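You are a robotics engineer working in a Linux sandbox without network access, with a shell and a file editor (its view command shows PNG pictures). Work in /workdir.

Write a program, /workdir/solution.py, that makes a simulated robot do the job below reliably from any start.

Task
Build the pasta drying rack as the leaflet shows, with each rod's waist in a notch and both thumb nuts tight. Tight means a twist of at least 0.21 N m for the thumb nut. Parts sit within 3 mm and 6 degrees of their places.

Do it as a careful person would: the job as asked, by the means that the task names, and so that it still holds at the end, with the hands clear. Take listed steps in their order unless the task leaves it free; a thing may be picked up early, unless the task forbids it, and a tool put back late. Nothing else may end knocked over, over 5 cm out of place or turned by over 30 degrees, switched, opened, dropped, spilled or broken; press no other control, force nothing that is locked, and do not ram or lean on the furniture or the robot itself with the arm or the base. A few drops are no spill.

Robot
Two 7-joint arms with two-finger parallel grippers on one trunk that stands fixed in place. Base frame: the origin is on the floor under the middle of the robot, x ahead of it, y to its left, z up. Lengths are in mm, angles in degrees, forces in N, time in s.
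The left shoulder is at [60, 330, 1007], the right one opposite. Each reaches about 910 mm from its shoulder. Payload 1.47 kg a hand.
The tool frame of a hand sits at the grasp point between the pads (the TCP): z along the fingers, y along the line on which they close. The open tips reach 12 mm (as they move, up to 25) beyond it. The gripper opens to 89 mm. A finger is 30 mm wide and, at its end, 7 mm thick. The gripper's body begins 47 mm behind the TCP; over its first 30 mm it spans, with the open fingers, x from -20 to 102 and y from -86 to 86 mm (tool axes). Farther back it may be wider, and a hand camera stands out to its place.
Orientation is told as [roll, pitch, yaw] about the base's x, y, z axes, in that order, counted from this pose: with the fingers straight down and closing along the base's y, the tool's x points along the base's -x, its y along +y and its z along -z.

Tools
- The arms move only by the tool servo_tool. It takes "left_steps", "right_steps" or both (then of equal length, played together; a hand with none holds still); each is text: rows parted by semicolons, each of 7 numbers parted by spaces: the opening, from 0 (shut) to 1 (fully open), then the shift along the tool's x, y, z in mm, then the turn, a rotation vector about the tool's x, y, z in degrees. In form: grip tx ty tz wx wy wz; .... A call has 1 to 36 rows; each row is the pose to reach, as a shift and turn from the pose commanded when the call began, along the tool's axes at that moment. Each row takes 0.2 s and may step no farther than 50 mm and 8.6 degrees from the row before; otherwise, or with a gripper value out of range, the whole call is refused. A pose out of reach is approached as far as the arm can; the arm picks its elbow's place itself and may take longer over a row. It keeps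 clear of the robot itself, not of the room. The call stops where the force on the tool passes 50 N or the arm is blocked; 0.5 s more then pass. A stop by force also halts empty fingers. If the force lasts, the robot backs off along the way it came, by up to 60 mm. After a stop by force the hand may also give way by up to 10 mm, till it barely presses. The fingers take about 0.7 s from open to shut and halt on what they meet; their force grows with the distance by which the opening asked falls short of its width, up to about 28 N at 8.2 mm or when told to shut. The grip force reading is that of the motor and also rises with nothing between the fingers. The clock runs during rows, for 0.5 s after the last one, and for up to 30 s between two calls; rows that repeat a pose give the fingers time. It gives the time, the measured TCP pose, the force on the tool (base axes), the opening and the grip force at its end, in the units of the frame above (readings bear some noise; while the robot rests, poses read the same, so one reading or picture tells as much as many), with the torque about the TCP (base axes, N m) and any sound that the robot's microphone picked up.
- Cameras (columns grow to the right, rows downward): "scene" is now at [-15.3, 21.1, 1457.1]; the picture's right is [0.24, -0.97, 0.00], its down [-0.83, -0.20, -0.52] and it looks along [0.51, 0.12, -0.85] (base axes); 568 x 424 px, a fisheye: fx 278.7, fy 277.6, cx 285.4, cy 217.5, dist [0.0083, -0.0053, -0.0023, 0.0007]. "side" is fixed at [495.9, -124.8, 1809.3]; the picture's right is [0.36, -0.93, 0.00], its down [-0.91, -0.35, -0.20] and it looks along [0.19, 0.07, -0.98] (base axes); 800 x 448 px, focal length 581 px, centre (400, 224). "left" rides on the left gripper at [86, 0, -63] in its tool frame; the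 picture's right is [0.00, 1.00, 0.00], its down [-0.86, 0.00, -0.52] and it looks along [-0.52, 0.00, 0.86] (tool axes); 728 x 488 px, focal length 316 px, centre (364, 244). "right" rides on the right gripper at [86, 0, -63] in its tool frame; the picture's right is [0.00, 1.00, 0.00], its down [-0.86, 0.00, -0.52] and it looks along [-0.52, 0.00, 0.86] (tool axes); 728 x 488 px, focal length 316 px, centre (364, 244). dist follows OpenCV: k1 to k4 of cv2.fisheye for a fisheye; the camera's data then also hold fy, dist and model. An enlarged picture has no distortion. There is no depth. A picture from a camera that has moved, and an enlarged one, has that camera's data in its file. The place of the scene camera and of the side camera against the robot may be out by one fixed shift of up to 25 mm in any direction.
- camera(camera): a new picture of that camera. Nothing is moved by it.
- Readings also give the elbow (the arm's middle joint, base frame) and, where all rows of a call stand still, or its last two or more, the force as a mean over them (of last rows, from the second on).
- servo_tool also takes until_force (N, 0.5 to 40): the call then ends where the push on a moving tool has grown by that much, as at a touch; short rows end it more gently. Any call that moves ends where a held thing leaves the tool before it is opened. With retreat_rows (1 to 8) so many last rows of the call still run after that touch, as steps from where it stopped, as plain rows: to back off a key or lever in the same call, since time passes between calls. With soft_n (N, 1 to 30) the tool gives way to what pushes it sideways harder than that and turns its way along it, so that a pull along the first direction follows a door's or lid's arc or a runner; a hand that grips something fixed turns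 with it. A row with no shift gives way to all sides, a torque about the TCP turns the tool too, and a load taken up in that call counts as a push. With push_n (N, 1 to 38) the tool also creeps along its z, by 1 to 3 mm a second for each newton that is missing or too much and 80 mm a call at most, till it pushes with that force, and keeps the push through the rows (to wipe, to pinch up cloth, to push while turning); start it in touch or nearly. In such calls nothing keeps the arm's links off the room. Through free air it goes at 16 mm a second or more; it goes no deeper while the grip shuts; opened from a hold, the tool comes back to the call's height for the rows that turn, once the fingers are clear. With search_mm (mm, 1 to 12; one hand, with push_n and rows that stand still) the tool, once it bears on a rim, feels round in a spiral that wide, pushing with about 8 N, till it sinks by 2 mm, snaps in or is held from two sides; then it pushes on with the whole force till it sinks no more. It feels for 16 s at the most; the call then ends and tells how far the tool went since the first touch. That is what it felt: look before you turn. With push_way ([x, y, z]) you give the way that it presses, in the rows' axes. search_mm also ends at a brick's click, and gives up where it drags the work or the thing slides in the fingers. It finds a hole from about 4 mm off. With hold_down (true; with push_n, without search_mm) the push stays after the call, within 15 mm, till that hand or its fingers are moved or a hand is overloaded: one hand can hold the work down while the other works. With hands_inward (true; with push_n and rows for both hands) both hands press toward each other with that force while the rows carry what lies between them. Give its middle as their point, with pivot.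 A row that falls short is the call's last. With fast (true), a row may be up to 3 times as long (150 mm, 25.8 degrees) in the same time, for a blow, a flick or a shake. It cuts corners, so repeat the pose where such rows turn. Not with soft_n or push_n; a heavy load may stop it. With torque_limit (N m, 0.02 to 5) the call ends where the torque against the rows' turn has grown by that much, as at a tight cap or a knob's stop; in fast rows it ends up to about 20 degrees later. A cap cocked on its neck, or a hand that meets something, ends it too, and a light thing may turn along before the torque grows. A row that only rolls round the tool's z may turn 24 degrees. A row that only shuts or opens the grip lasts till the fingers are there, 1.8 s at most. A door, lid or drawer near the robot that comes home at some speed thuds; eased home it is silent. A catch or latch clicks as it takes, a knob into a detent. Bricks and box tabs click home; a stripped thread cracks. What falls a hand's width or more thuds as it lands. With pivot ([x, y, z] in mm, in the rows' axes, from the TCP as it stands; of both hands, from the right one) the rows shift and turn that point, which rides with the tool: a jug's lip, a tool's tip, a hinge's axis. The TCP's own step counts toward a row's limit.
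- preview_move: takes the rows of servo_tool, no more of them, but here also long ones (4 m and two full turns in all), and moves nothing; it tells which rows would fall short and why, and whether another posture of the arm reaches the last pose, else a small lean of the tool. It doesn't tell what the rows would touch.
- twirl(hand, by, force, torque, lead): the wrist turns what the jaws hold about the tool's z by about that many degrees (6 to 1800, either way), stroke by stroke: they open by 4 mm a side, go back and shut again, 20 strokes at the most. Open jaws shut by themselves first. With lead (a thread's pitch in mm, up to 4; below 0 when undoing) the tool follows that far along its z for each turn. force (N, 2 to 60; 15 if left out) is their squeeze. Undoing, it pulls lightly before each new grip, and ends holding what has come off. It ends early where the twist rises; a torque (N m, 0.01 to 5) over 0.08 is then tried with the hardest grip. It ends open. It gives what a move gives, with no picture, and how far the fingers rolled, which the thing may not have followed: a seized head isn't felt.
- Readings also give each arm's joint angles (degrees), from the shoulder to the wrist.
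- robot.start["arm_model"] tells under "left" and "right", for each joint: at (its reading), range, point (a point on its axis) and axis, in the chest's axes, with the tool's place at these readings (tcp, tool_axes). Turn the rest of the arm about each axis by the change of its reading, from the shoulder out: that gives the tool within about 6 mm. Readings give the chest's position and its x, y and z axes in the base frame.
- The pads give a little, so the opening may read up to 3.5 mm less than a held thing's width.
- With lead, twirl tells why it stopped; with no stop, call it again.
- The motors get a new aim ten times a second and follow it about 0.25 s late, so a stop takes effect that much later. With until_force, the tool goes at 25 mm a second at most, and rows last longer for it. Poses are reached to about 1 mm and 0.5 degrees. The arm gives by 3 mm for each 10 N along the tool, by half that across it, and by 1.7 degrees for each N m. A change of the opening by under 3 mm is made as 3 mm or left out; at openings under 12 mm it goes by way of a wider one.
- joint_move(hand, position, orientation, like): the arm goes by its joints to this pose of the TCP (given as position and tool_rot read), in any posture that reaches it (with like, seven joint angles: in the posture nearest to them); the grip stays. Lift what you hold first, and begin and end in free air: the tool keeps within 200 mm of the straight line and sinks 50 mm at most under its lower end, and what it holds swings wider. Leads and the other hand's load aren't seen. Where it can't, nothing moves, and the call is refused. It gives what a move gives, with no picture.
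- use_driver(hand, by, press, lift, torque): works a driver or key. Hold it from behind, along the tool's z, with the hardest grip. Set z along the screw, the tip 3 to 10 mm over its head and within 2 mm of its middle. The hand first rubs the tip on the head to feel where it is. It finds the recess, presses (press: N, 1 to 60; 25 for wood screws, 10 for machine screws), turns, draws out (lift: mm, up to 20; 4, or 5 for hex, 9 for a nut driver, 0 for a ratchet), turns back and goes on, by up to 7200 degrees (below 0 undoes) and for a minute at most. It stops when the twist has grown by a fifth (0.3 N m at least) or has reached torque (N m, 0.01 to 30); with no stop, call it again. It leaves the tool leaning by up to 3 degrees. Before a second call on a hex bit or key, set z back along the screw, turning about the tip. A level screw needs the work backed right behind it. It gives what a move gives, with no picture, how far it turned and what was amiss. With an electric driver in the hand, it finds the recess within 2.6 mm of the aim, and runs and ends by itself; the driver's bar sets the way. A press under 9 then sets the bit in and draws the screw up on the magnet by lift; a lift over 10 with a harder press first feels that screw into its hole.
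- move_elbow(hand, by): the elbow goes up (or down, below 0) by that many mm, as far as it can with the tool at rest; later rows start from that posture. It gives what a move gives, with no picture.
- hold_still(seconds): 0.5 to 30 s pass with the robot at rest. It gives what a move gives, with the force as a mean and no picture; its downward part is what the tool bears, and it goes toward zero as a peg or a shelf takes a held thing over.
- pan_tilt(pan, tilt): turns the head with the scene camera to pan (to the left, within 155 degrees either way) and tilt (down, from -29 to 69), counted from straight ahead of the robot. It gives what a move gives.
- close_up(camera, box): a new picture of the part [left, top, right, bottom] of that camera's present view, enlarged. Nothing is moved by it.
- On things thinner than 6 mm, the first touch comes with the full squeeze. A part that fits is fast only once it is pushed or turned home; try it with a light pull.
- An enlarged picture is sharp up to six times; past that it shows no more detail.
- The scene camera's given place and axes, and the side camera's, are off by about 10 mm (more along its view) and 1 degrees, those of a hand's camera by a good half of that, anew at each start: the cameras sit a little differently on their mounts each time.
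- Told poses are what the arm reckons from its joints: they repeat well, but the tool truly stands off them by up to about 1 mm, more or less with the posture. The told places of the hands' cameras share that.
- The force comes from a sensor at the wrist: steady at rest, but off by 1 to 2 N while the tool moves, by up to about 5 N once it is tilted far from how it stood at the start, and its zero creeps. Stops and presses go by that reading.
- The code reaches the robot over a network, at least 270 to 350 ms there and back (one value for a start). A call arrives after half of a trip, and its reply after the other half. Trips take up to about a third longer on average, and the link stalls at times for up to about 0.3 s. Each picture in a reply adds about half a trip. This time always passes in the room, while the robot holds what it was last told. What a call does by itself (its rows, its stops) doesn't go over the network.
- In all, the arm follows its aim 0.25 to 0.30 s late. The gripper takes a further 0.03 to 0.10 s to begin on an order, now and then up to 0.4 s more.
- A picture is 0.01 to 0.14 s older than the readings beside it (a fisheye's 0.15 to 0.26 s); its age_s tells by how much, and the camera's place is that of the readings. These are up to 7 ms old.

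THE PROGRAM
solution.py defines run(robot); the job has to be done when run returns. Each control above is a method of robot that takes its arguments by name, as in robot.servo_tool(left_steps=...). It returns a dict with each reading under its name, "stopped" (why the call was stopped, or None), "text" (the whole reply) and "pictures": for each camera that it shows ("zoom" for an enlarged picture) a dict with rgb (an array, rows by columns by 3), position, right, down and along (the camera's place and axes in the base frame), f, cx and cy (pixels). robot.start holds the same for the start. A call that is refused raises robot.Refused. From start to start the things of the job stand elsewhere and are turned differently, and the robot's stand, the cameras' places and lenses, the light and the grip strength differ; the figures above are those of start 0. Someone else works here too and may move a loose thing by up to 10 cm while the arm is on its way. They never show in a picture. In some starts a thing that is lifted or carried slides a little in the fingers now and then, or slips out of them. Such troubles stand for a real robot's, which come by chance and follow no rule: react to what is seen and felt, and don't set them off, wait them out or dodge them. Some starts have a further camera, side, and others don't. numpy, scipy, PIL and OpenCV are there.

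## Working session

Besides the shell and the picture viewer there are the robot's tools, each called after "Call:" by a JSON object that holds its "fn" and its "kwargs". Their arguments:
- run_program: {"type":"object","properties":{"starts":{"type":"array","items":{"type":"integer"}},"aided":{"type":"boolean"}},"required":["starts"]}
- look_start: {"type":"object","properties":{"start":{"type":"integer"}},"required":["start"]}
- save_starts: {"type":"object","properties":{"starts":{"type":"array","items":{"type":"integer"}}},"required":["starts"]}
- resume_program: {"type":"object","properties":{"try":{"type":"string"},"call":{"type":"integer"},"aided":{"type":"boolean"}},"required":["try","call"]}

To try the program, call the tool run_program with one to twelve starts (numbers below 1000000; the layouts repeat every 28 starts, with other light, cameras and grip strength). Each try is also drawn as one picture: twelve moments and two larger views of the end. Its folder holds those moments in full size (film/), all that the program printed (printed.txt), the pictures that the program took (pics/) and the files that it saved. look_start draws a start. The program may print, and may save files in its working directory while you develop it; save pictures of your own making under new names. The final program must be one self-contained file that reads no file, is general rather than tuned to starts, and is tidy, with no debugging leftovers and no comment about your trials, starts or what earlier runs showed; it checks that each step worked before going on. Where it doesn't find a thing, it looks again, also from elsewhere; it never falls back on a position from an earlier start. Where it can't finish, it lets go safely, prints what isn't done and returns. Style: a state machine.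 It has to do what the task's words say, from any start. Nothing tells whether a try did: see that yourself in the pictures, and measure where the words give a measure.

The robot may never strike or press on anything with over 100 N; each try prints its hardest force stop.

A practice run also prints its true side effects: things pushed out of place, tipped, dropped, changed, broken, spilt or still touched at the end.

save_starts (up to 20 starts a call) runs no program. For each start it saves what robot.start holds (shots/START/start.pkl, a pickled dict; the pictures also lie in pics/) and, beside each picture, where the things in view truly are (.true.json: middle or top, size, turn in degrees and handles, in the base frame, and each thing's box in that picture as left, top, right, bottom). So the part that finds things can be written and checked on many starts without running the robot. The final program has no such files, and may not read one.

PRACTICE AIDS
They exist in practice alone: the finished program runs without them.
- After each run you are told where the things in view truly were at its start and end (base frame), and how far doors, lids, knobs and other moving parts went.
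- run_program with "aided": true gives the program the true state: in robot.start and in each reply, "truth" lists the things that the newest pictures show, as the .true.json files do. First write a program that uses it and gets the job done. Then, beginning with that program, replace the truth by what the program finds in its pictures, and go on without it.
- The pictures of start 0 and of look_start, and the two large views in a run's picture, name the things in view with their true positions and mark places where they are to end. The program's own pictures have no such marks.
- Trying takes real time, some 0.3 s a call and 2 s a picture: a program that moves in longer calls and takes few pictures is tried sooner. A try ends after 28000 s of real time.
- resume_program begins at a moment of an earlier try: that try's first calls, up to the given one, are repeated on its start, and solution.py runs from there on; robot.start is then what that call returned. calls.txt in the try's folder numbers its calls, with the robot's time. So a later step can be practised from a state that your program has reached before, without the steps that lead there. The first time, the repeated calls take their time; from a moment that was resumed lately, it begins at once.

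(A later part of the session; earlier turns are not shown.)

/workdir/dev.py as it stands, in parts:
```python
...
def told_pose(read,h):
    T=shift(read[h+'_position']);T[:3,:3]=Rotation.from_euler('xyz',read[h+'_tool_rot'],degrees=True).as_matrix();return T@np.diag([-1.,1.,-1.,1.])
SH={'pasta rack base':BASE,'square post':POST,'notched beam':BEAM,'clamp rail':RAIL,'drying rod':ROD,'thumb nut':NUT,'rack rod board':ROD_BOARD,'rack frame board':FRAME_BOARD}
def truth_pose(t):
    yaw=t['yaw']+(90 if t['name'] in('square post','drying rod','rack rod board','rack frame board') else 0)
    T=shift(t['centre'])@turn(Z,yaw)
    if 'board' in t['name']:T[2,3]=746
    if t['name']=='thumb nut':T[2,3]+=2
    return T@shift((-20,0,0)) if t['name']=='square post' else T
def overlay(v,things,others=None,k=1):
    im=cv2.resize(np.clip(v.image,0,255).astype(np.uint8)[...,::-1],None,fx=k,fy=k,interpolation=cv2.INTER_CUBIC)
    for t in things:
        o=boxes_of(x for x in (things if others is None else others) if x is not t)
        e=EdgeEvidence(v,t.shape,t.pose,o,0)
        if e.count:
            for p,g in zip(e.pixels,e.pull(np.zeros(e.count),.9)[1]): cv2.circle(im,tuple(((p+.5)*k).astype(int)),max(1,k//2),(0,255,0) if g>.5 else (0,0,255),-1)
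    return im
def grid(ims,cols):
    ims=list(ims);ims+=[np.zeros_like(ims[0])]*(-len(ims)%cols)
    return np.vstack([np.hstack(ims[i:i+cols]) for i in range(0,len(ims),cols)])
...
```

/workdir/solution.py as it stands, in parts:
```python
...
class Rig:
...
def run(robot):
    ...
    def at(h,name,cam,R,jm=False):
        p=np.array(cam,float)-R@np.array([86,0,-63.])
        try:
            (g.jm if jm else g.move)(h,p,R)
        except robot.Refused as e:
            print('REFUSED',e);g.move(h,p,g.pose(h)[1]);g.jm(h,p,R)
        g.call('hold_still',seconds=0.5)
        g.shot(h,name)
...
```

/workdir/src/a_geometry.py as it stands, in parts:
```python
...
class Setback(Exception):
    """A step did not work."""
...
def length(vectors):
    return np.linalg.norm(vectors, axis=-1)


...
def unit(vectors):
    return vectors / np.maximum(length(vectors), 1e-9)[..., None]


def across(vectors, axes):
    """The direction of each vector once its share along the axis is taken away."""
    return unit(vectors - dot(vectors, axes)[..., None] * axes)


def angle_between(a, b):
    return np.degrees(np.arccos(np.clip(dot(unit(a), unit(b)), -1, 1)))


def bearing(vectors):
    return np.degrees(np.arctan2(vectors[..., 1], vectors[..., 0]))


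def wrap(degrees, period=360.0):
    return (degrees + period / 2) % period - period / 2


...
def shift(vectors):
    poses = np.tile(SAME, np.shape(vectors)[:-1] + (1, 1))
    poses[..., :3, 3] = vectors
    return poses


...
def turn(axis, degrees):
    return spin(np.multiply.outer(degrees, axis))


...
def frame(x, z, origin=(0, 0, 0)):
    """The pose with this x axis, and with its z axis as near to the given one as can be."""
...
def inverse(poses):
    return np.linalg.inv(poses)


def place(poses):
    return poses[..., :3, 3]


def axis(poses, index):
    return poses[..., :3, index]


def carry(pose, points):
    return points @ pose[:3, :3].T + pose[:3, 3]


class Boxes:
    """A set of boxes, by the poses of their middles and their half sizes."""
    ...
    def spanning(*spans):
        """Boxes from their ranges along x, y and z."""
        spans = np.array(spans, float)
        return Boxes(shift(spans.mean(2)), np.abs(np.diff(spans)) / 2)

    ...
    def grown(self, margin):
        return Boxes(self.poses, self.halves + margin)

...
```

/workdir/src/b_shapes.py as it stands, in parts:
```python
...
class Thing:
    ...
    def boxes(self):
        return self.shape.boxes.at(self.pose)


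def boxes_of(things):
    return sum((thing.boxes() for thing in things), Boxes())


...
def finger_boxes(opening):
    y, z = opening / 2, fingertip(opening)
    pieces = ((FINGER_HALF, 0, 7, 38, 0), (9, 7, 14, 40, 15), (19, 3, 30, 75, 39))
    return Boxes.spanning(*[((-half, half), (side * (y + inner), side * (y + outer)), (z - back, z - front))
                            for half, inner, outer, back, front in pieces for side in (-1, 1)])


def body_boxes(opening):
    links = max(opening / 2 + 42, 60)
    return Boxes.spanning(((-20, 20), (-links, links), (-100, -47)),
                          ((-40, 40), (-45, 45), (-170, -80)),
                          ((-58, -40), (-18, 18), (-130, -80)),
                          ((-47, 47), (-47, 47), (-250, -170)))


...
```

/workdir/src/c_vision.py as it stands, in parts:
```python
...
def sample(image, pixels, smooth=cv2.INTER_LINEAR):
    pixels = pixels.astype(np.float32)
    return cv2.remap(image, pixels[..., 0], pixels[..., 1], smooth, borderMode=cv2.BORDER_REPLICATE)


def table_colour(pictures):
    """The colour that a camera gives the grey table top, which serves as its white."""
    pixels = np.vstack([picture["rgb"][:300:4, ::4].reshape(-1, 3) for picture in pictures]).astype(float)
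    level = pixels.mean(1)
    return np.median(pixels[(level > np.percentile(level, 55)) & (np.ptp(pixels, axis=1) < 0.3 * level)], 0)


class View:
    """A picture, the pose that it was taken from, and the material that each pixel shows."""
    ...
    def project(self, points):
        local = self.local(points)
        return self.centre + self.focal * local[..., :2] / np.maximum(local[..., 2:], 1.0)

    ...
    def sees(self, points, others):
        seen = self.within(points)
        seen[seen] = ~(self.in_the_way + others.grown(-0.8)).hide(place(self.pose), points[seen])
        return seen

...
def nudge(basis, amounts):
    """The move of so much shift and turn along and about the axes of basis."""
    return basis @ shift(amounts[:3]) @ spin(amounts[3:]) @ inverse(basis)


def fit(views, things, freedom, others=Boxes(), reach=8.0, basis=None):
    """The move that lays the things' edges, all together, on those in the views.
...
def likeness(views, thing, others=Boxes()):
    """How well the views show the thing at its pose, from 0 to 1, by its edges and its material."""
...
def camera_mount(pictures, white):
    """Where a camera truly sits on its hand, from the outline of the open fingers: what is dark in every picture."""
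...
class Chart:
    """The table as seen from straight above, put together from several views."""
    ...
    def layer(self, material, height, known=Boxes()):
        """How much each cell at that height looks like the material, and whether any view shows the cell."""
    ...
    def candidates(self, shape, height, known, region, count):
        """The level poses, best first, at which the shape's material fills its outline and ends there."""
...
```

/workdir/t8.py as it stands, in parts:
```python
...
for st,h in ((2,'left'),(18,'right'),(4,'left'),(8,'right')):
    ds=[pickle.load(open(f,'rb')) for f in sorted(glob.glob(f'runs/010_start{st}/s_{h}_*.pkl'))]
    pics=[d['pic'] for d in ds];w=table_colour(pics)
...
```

```bash
cd /workdir
cat >> src/c_vision.py <<'E'


def levelled(pose, limit):
    """The pose with its axes set truly level and upright, if they are that near to it; else None."""
    nearest = np.argmax(np.abs(pose[2, :3]))
    up = axis(pose, nearest) * np.sign(pose[2, nearest])
    tilt = angle_between(up, Z)
    if tilt > limit:
        return None
    return nudge(shift(place(pose)), np.r_[0, 0, 0, unit(np.cross(up, Z)) * tilt]) @ pose


def tidied(shape, pose):
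    """The same pose of a round thing, turned about its own axis so that its y axis is level."""
    if shape is ROD:
        return frame(axis(pose, 0), Z if abs(pose[2, 0]) < 0.99 else X, place(pose))
    if shape is NUT:
        up = axis(pose, 2)
        return frame(across(Z if abs(up[2]) < 0.999 else X, up), up, place(pose))
    return pose


def locate(views, thing, others, reach=10.0):
    """Fits a thing at rest to the views, level if it nearly is, and tells how well it shows."""
    tilt = 15 if thing.shape is NUT else 4
    pose = fit(views, [thing], (reach, reach, reach, tilt, tilt, tilt), others, reach) @ thing.pose
    thing.pose = tidied(thing.shape, pose)
    level = levelled(thing.pose, 8.0 if thing.shape is NUT else 1.5)
    if level is not None:
        thing.pose = level
        thing.pose = tidied(thing.shape, fit(views, [thing], (2, 2, 2, .001, .001, 2), others, 1.5) @ level)
    return likeness(views, thing, others)


def stud_contrast(views, pose):
    """How much the line on which a post at this pose has its stud stands out from both its sides."""
    points = carry(pose, np.array([[(x, y, 0) for y in (-6, -1.5, 0, 1.5, 6)] for x in range(110, 140, 3)]))
    contrasts = [0.0]
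    for view in views:
        if view.sees(points.reshape(-1, 3), Boxes()).all():
            colours = sample(view.image, view.project(points))
            from_sides = np.minimum(length(colours - colours[:, :1]), length(colours - colours[:, -1:]))
            contrasts.append(np.median(from_sides.max(1)))
    return sum(contrasts) / len(contrasts)


def locate_nut(views, nut, others):
    """Fits a nut in each way that it may lie, keeps the best and tells how well that shows."""
    nut.pose = shift(place(nut.pose))
    middle = fit(views, [nut], (10, 10, 6, .001, .001, .001), others, 10) @ nut.pose
    ways = [SAME, turn(Y, 180)] + [turn(Z, yaw) @ turn(Y, tilt) for tilt in (35, 90, 145) for yaw in range(0, 360, 60)]
    trials = [Thing(NUT, middle @ way) for way in ways]
    scores = [locate(views, trial, others, 6.0) for trial in trials]
    nut.pose = trials[np.argmax(scores)].pose
    return max(scores)
E
cat > src/d_world.py <<'E'


# ================================================================ what is known of the table and the rack

SURE = 0.5      # the likeness from which a thing counts as seen
ORDER = (POST, BEAM, ROD, RAIL, NUT)
FURNITURE = Boxes.spanning(((470, 1300), (-1100, 800), (0, TABLE_TOP)),        # the table
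                           ((935, 1300), (-1100, 800), (TABLE_TOP, 1000)),     # the leaflet at its back
                           ((-200, 150), (-450, 450), (0, 950)),               # the robot's trunk
                           ((-120, 80), (-110, 110), (950, 1560)))             # its head


class Slot:
    """A place in the rack. Its side, or notch, counts along the base toward the robot's left."""

    def __init__(self, shape, offset=0.0):
        self.shape, self.offset, self.thing, self.tight = shape, offset, None, False

    def __str__(self):
        if self.shape is ROD:
            return f"rod {int(np.argmin(np.abs(NOTCHES - self.offset))) + 1}"
        return {-1: "right ", 0: "", 1: "left "}[np.sign(self.offset)] + self.shape.name

    def done(self):
        return self.thing is not None and (self.tight or self.shape is not NUT)


class World:
    def __init__(self):
        self.base, self.boards, self.loose = None, [], []
        self.slots = ([Slot(POST, STUD_OFFSET), Slot(POST, -STUD_OFFSET), Slot(BEAM)]
                      + [Slot(ROD, offset) for offset in NOTCHES]
                      + [Slot(RAIL), Slot(NUT, -STUD_OFFSET), Slot(NUT, STUD_OFFSET)])
        self.outline = self.room = None

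    def built(self, *shapes):
        return [slot.thing for slot in self.slots if slot.thing and (not shapes or slot.shape in shapes)]

    def rack(self):
        return [self.base] + self.built() if self.base else []

    def things(self):
        return self.rack() + self.boards + self.loose

    def others(self, *but):
        return boxes_of(thing for thing in self.things() if thing not in but)

    def obstacles(self, *but):
        return FURNITURE + self.others(*but)

    def open_slots(self):
        """The slots of the leaflet's step that is due."""
        left = [slot for slot in self.slots if not slot.done()]
        return [slot for slot in left if slot.shape is left[0].shape]

    def missing(self, shape):
        """How many parts of a shape are neither in the rack nor known to lie somewhere."""
        wanted = sum(slot.shape is shape for slot in self.slots)
        return wanted - sum(thing.shape is shape for thing in self.things())

    def stud_tip(self, offset):
        post = next(slot.thing for slot in self.slots if slot.shape is POST and slot.offset == offset)
        return carry(post.pose, STUD_TIP * X)

    def seat(self, slot):
        """Where a slot's part belongs, going by the parts that bear it."""
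        if slot.shape is POST:
            return self.base.pose @ frame(Z, X, (slot.offset, 0, BASE.half[2] - MORTISE_DEPTH + POST.half[0]))
        if slot.shape is ROD:
            return self.built(BEAM)[0].pose @ frame(Y, Z, (slot.offset, 0, 5))
        left, right = self.stud_tip(STUD_OFFSET), self.stud_tip(-STUD_OFFSET)
        middle = (left + right) / 2 if slot.shape is not NUT else self.stud_tip(slot.offset)
        below_tips = {BEAM: 30.0, RAIL: 14.0, NUT: -2.0}[slot.shape]
        return frame((left - right) * (1, 1, 0), Z, middle - below_tips * Z)

    def misfit(self, slot, pose):
        """How far a part at this pose is from its seat, in mm and degrees."""
        seat = self.seat(slot)
        own = 2 if slot.shape is NUT else 0
        angle = angle_between(axis(pose, own), axis(seat, own))
        return float(length(place(pose) - place(seat))), float(angle)

    def move_rack(self, move):
        for thing in self.rack():
            thing.pose = move @ thing.pose

    # ---- reading a survey

    def read_table(self, chart):
        """The outline of the table top."""
        grey, _ = chart.layer("table", TABLE_TOP)
        grey = cv2.morphologyEx((grey > 0.6).astype(np.uint8), cv2.MORPH_OPEN, np.ones((5, 5)))
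        count, labels, stats, _ = cv2.connectedComponentsWithStats(grey)
        patches = [label for label in range(1, count) if stats[label, cv2.CC_STAT_AREA] > 4000]
        if not patches:
            raise Setback("the table is not in view")
        self.outline = np.zeros_like(grey)
        cv2.fillConvexPoly(self.outline, cv2.convexHull(cv2.findNonZero(np.isin(labels, patches).astype(np.uint8))), 1)

    def read_room(self, chart):
        """How far each spot of the table is from its edge and from things that are no part of the job."""
        grey, shown = chart.layer("table", TABLE_TOP, self.others().grown(8))
        foreign = cv2.morphologyEx(((grey < 0.3) & (shown > 0)).astype(np.uint8), cv2.MORPH_OPEN, np.ones((11, 11)))
        free = np.pad((self.outline > foreign).astype(np.uint8), 1)
        self.room = cv2.distanceTransform(free, cv2.DIST_L2, 5)[1:-1, 1:-1] * Chart.CELL

    def room_at(self, points):
        cells = (points[..., :2] - Chart.POINTS[0, 0, :2]) / Chart.CELL
        return sample(self.room, cells.reshape(1, -1, 2)[..., ::-1]).reshape(points.shape[:-1])

    def find(self, chart, shape, count, heights):
        """Up to so many things of a shape that the chart shows and that are not yet known."""
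        region = cv2.dilate(self.outline, np.ones((15, 15))) > 0
        found = []
        for height in heights:
            known = self.others() + boxes_of(found)
            trials = []
            for pose in chart.candidates(shape, height, known, region, count + 2) if len(found) < count else ():
                if shape is POST:
                    pose = max((pose, pose @ turn(Z, 180)), key=lambda p: stud_contrast(chart.views, p))
                ways = turn(X, [0, 90, 180, 270]) if shape is BEAM else [SAME]
                for way in ways:
                    thing = Thing(shape, pose @ way)
                    trials.append((locate(chart.views, thing, known), thing))
            for score, thing in sorted(trials, key=lambda trial: -trial[0]):
                apart = thing.boxes().gap(FURNITURE + self.others(*self.boards) + boxes_of(found)) > -5
                if score > (SURE if shape is not NUT else SURE / 2) and apart and len(found) < count:
                    found.append(thing)
        return found

    def read_rack(self, chart):
        """Finds the base, and keeps of the rack what is still in its place on it."""
        views, before = chart.views, self.base
        if before:
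            self.move_rack(fit(views, self.rack(), (10, 10, .5, .01, .01, 3), reach=10))
        if not before or likeness(views, before, self.others(before)) < SURE:
            slots, self.base = self.slots, None
            found = self.find(chart, BASE, 1, [TABLE_TOP + 2 * BASE.half[2] - 4])
            self.base = before
            if not found:
                raise Setback("the base is not in view")
            pose = found[0].pose @ turn(Z, 0 if found[0].pose[1, 0] > 0 else 180)
            self.base = before or Thing(BASE, pose)
            self.move_rack(pose @ inverse(self.base.pose))
        for slot in reversed(self.slots):
            borne = self.built(*ORDER[ORDER.index(slot.shape) + 1:]) if slot.shape in (POST, BEAM) else ()
            if slot.thing and not borne and not slot.tight and not self.holds(slot, views):
                slot.thing = None

    def holds(self, slot, views):
        """Whether the views show a slot's part in its seat. Its pose is taken from them if so."""
        trial = Thing(slot.shape, slot.thing.pose)
        others = self.others(slot.thing)
        trial.pose = tidied(trial.shape, fit(views, [trial], (3, 3, 3, 2, 2, 2), others, 4) @ trial.pose)
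        distance, angle = self.misfit(slot, trial.pose)
        if likeness(views, trial, others) < SURE * 0.7 or distance > 2.8 or angle > 4:
            return False
        slot.thing.pose = trial.pose
        return True

    def read(self, views):
        """Takes stock of the rack, the boards and all loose parts."""
        chart, former = Chart(views), self.boards
        self.boards, self.loose = [], []
        if self.outline is None:
            self.read_table(chart)
        self.read_rack(chart)
        heights = [TABLE_TOP + above for above in (32, 12)] + [place(t.pose)[2] + 18 for t in self.built(BEAM)]
        for shape in (BEAM, RAIL, POST, ROD):
            self.loose += self.find(chart, shape, self.missing(shape), heights)
        self.read_boards(chart, former)
        self.loose += self.find(chart, NUT, self.missing(NUT), [TABLE_TOP + 18] + heights)
        self.read_room(chart)

    def read_boards(self, chart, former):
        boards = self.find(chart, FRAME_BOARD, 2, [TABLE_TOP + 8])
        marks = [t for t in former if t.shape is ROD_BOARD] or [t for t in self.loose if t.shape is ROD]
        for board in boards:
            board.pose = frame(axis(board.pose, 0) * (1, 1, 0), Z, place(board.pose) * (1, 1, 0) + (TABLE_TOP + 6) * Z)
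            if marks and np.median([length(place(mark.pose) - place(board.pose)) for mark in marks]) < 200:
                board.shape = ROD_BOARD
        self.boards = boards + [old for old in former if all(old.shape is not new.shape for new in boards)]
E
cat > t9.py <<'E'
from dev import *
ims=[]
for st in (2,8,18,4):
    vs=[];tr={}
    for h in ('right','left'):
        ds=[pickle.load(open(f,'rb')) for f in sorted(glob.glob(f'runs/010_start{st}/s_{h}_*.pkl'))]
        pics=[d['pic'] for d in ds];w=table_colour(pics);M=camera_mount(pics,w)
        vs+=[View(d['pic'],told_pose(d['read'],h)@M,w,(finger_boxes(88.7)+body_boxes(88.7)).at(told_pose(d['read'],h))) for d in ds]
        for d in ds:
            for t in d['truth']: tr[t['name'],tuple(t['centre'])]=t
    W=World();t0=time.time();W.read(vs);print('== start',st,round(time.time()-t0,1),'s')
    for t in W.things():
        T=min((truth_pose(x) for x in tr.values() if SH.get(x['name']) is t.shape),key=lambda T:length(place(T)-place(t.pose)),default=SAME)
        print('  ',t.shape.name,place(t.pose).round(1),'err',(place(t.pose)-place(T)).round(1),'yaw',round(float(wrap(bearing(axis(t.pose,0))-bearing(axis(T,0)),360 if t.shape is POST else 180)),1),'up',axis(t.pose,2).round(2),'like %.2f'%likeness(vs,t,W.others(t)))
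    ims+=[overlay(vs[1],W.things()),overlay(vs[4],W.things()),cv2.resize(np.repeat(np.clip(W.room*3,0,255).astype(np.uint8)[::-1,::-1,None],3,2),(728,488))]
cv2.imwrite('v/a.png',grid(ims,3))
E
python3 t9.py
```

```text
== start 2 26.0 s
   base [ 732.4 -200.7  755.5] err [-0.6  0.3  1.5] yaw 0.4 up [ 0. -0.  1.] like 0.94
   rod board [694.8  91.1 746. ] err [-0.2  0.1  0. ] yaw -0.3 up [0. 0. 1.] like 0.92
   frame board [ 708.9 -522.7  746. ] err [-0.1  1.3  0. ] yaw -0.3 up [0. 0. 1.] like 0.93
   beam [ 713.  -418.9  770.7] err [-0.   1.1  0.7] yaw -0.3 up [-0. -0.  1.] like 0.85
   rail [ 710.5 -476.8  767. ] err [-0.5  1.2  1. ] yaw -0.3 up [ 0. -0.  1.] like 0.89
   post [ 688.7 -579.3  772.5] err [-0.3  2.   1.5] yaw -0.3 up [-0.01 -0.06  1.  ] like 0.91
   post [ 690.7 -530.   772.3] err [-0.3  1.3  1.3] yaw -0.3 up [-0.  0.  1.] like 0.87
   rod [697.2 199.5 769.3] err [-0.8 -0.5  1.3] yaw -0.2 up [ 0. -0.  1.] like 0.93
   rod [695.1 106.6 769.1] err [ 0.1 -0.4  1.1] yaw -0.3 up [ 0. -0.  1.] like 0.90
   rod [696.4 168.5 769.2] err [-0.6 -0.5  1.2] yaw -0.2 up [ 0. -0.  1.] like 0.89
   rod [695.8 137.6 769.1] err [-0.2 -0.4  1.1] yaw -0.3 up [ 0. -0.  1.] like 0.88
   rod [692.4 -16.7 769.8] err [-0.6  0.3  1.8] yaw -0.2 up [-0.  0.  1.] like 0.87
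   rod [693.9  44.7 769. ] err [-0.1 -0.3  1. ] yaw -0.3 up [ 0. -0.  1.] like 0.87
   rod [694.5  75.6 769. ] err [-0.5 -0.4  1. ] yaw -0.3 up [ 0. -0.  1.] like 0.86
   rod [693.2  13.7 769. ] err [ 0.2 -0.3  1. ] yaw -0.3 up [ 0. -0.  1.] like 0.83
   nut [ 663.4 -639.4  760.2] err [ 0.4  0.6 -1.8] yaw 3.0 up [-0.  0.  1.] like 0.86
== start 8 23.7 s
   base [ 733.7 -249.9  755.1] err [-0.3  0.1  1.1] yaw 0.5 up [-0.  0.  1.] like 0.95
   frame board [ 726.2 -556.1  746. ] err [0.2 0.9 0. ] yaw -0.4 up [0. 0. 1.] like 0.91
   rod board [684.8  89.1 746. ] err [-0.2  0.1  0. ] yaw 0.3 up [0. 0. 1.] like 0.91
   beam [ 730.1 -452.6  771.2] err [0.1 0.4 1.2] yaw -0.4 up [-0.  0.  1.] like 0.85
   rail [ 727.9 -510.4  767.3] err [-0.1  0.6  1.3] yaw -0.4 up [-0.  0.  1.] like 0.89
   post [ 706.  -613.5  772.3] err [0.  0.8 1.3] yaw -0.4 up [-0.  0.  1.] like 0.90
   post [ 708.2 -563.7  772.3] err [0.2 0.6 1.3] yaw -0.4 up [-0.  0.  1.] like 0.80
   rod [690.1  43.1 768.9] err [-0.9  0.1  0.9] yaw 0.4 up [-0. -0.  1.] like 0.88
   rod [683.5 104.5 769.1] err [-0.5  0.5  1.1] yaw 0.4 up [-0. -0.  1.] like 0.88
   rod [672.9 196.7 769.2] err [-0.1 -0.3  1.2] yaw 0.3 up [0. 0. 1.] like 0.87
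   rod [693.6  12.3 768.7] err [-0.4  0.3  0.7] yaw 0.4 up [-0. -0.  1.] like 0.87
   rod [679.9 135.3 769.2] err [-0.1  0.3  1.2] yaw 0.4 up [-0. -0.  1.] like 0.86
   rod [686.8  73.8 768.9] err [-0.2  0.8  0.9] yaw 0.4 up [-0. -0.  1.] like 0.85
   rod [697.2 -18.3 768.9] err [0.2 0.7 0.9] yaw 0.4 up [-0. -0.  1.] like 0.84
   rod [676.7 166.  769.4] err [-0.3  0.   1.4] yaw 0.4 up [-0. -0.  1.] like 0.84
   nut [ 750.  -700.4  753.7] err [-0.   0.6  1.7] yaw -28.6 up [ 0.03 -0.45  0.89] like 0.82
   nut [ 591.9 -692.4  753.5] err [0.9 0.6 1.5] yaw 16.0 up [-0.02 -0.47  0.88] like 0.79
== start 18 23.3 s
   base [740.  -50.7 755.1] err [ 0.  -0.7  1.1] yaw -0.1 up [0. 0. 1.] like 0.95
   rod board [713.9 284.5 746. ] err [ 0.9 -0.5  0. ] yaw 0.4 up [0. 0. 1.] like 0.97
   frame board [ 705.1 -350.9  746. ] err [ 0.1 -0.9  0. ] yaw -0.0 up [0. 0. 1.] like 0.92
   beam [ 704.7 -246.9  771. ] err [-0.3 -0.9  1. ] yaw -0.1 up [-0. -0.  1.] like 0.80
   rail [ 704.9 -304.8  766.9] err [-0.1 -0.8  0.9] yaw -0.0 up [-0. -0.  1.] like 0.82
   post [ 687.3 -408.5  771.8] err [ 0.3 -0.5  0.8] yaw 0.1 up [-0. -0.  1.] like 0.88
   post [ 687.3 -357.9  771.6] err [0.3 0.1 0.6] yaw -0.1 up [-0.   -0.05  1.  ] like 0.82
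   rod [699.3 176.8 769.1] err [ 0.3 -0.2  1.1] yaw 0.5 up [-0.  0.  1.] like 0.93
   rod [707.6 238.4 768.7] err [ 0.6 -0.6  0.7] yaw 0.5 up [-0.  0.  1.] like 0.92
   rod [720.2 331.  767.7] err [ 0.2 -0.  -0.3] yaw 0.5 up [-0.  0.  1.] like 0.91
   rod [716.  300.1 767.9] err [ 1.   0.1 -0.1] yaw 0.4 up [-0.  0.  1.] like 0.90
   rod [728.5 392.9 767.2] err [ 0.5 -0.1 -0.8] yaw 0.5 up [-0.  0.  1.] like 0.89
   rod [703.4 207.6 769. ] err [ 0.4 -0.4  1. ] yaw 0.4 up [-0.  0.  1.] like 0.88
   rod [711.8 269.2 768.2] err [ 0.8 -0.8  0.2] yaw 0.4 up [-0.  0.  1.] like 0.86
   rod [724.3 362.  767.5] err [ 0.3 -0.  -0.5] yaw 0.5 up [-0.  0.  1.] like 0.86
   nut [ 564.8 -514.2  750. ] err [-0.2 -0.2 -0. ] yaw 82.0 up [-0.  0.  1.] like 0.75
   nut [ 628.9 -494.5  751.4] err [-0.1 -0.5 -1.6] yaw 48.0 up [ 0. -0.  1.] like 0.60
== start 4 21.7 s
   base [ 767.6 -173.1  754.9] err [-0.4  0.9  0.9] yaw 0.3 up [-0. -0.  1.] like 0.94
   frame board [ 729.4 -473.8  746. ] err [1.4 0.2 0. ] yaw -0.3 up [0. 0. 1.] like 0.89
   rod board [717.4 167.9 746. ] err [-0.6 -0.1  0. ] yaw -0.3 up [0. 0. 1.] like 0.88
   beam [ 725.8 -369.8  770.4] err [0.8 0.2 0.4] yaw -0.2 up [-0. -0.  1.] like 0.80
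   rail [ 728.  -428.   766.7] err [1.  0.  0.7] yaw -0.3 up [-0.  0.  1.] like 0.84
   post [ 713.7 -532.4  771.9] err [0.6 0.3 0.9] yaw -0.4 up [-0.  0.  1.] like 0.86
   post [ 712.1 -482.4  772.1] err [1.1 0.3 1.1] yaw -0.3 up [-0.  0.  1.] like 0.80
   rod [709.9 244.6 767.9] err [-0.1 -0.4 -0.1] yaw -0.4 up [0. 0. 1.] like 0.93
   rod [706.9 275.6 767.7] err [-0.1 -0.4 -0.3] yaw -0.4 up [0. 0. 1.] like 0.92
   rod [712.9 213.7 768. ] err [-0.1 -0.3 -0. ] yaw -0.5 up [0. 0. 1.] like 0.91
   rod [728.2  60.1 769.5] err [0.2 0.1 1.5] yaw -0.3 up [-0. -0.  1.] like 0.87
   rod [722.1 121.7 769.5] err [0.1 0.7 1.5] yaw -0.3 up [-0. -0.  1.] like 0.84
   rod [716.  183.1 769.5] err [0.  0.1 1.5] yaw -0.4 up [0. 0. 1.] like 0.83
   rod [725.2  90.9 769.3] err [ 0.2 -0.1  1.3] yaw -0.3 up [-0. -0.  1.] like 0.82
   rod [719.1 152.5 769.6] err [0.1 0.5 1.6] yaw -0.3 up [-0. -0.  1.] like 0.81
   nut [ 575.  -249.7  750.1] err [0.  0.3 0.1] yaw 35.0 up [-0.  0.  1.] like 0.79
   nut [513.7  14.3 750. ] err [-61.3 264.3   0. ] yaw 35.0 up [-0. -0.  1.] like 0.27
```

```bash
cd /workdir && cat > t10.py <<'E'
from dev import *
import cProfile,pstats
ims=[]
for st in (2,8,18,4):
    vs=[];tr={}
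    for h in ('right','left'):
        ds=[pickle.load(open(f,'rb')) for f in sorted(glob.glob(f'runs/010_start{st}/s_{h}_*.pkl'))]
        pics=[d['pic'] for d in ds];w=table_colour(pics);M=camera_mount(pics,w)
        vs+=[View(d['pic'],told_pose(d['read'],h)@M,w,(finger_boxes(88.7)+body_boxes(88.7)).at(told_pose(d['read'],h))) for d in ds]
        for d in ds:
            for t in d['truth']: tr[t['name'],tuple(t['centre'])]=t
    if st==2:
        cProfile.run('World().read(vs)','/tmp/p');pstats.Stats('/tmp/p').sort_stats('tottime').print_stats(8)
    for t in tr.values():
        if t['name']=='thumb nut':
            for v in vs[:2]:
                u=v.project(np.array(t['centre'],float));c=cv2.getRectSubPix(v.image,(50,50),tuple(u));m=cv2.getRectSubPix(v.materials['brass'],(50,50),tuple(u))
                ims+=[cv2.resize(c[...,::-1],None,fx=4,fy=4),cv2.resize(np.repeat(m[...,None],3,2)*255,None,fx=4,fy=4)]
cv2.imwrite('v/a.png',grid(ims,8))
E
python3 t10.py
```

```text
Wed Dec 30 04:31:17 2026    /tmp/p

         957142 function calls in 25.127 seconds

   Ordered by: internal time
   List reduced from 271 to 8 due to restriction <8>

   ncalls  tottime  percall  cumtime  percall filename:lineno(function)
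      945   16.261    0.017   16.261    0.017 {filter2D}
    47330    1.897    0.000    1.897    0.000 {method 'reduce' of 'numpy.ufunc' objects}
        9    0.823    0.091   20.115    2.235 /workdir/src/c_vision.py:213(candidates)
     6520    0.817    0.000    1.235    0.000 /workdir/src/c_vision.py:41(project)
     2344    0.662    0.000    0.662    0.000 {remap}
    10861    0.616    0.000    0.623    0.000 /workdir/src/c_vision.py:38(local)
     1820    0.534    0.000    2.886    0.002 /workdir/src/c_vision.py:69(__init__)
     7430    0.523    0.000    0.743    0.000 /workdir/src/c_vision.py:112(pull)

[ WARN:0@28.308] global loadsave.cpp:1063 imwrite_ Unsupported depth image for selected encoder is fallbacked to CV_8U.
```

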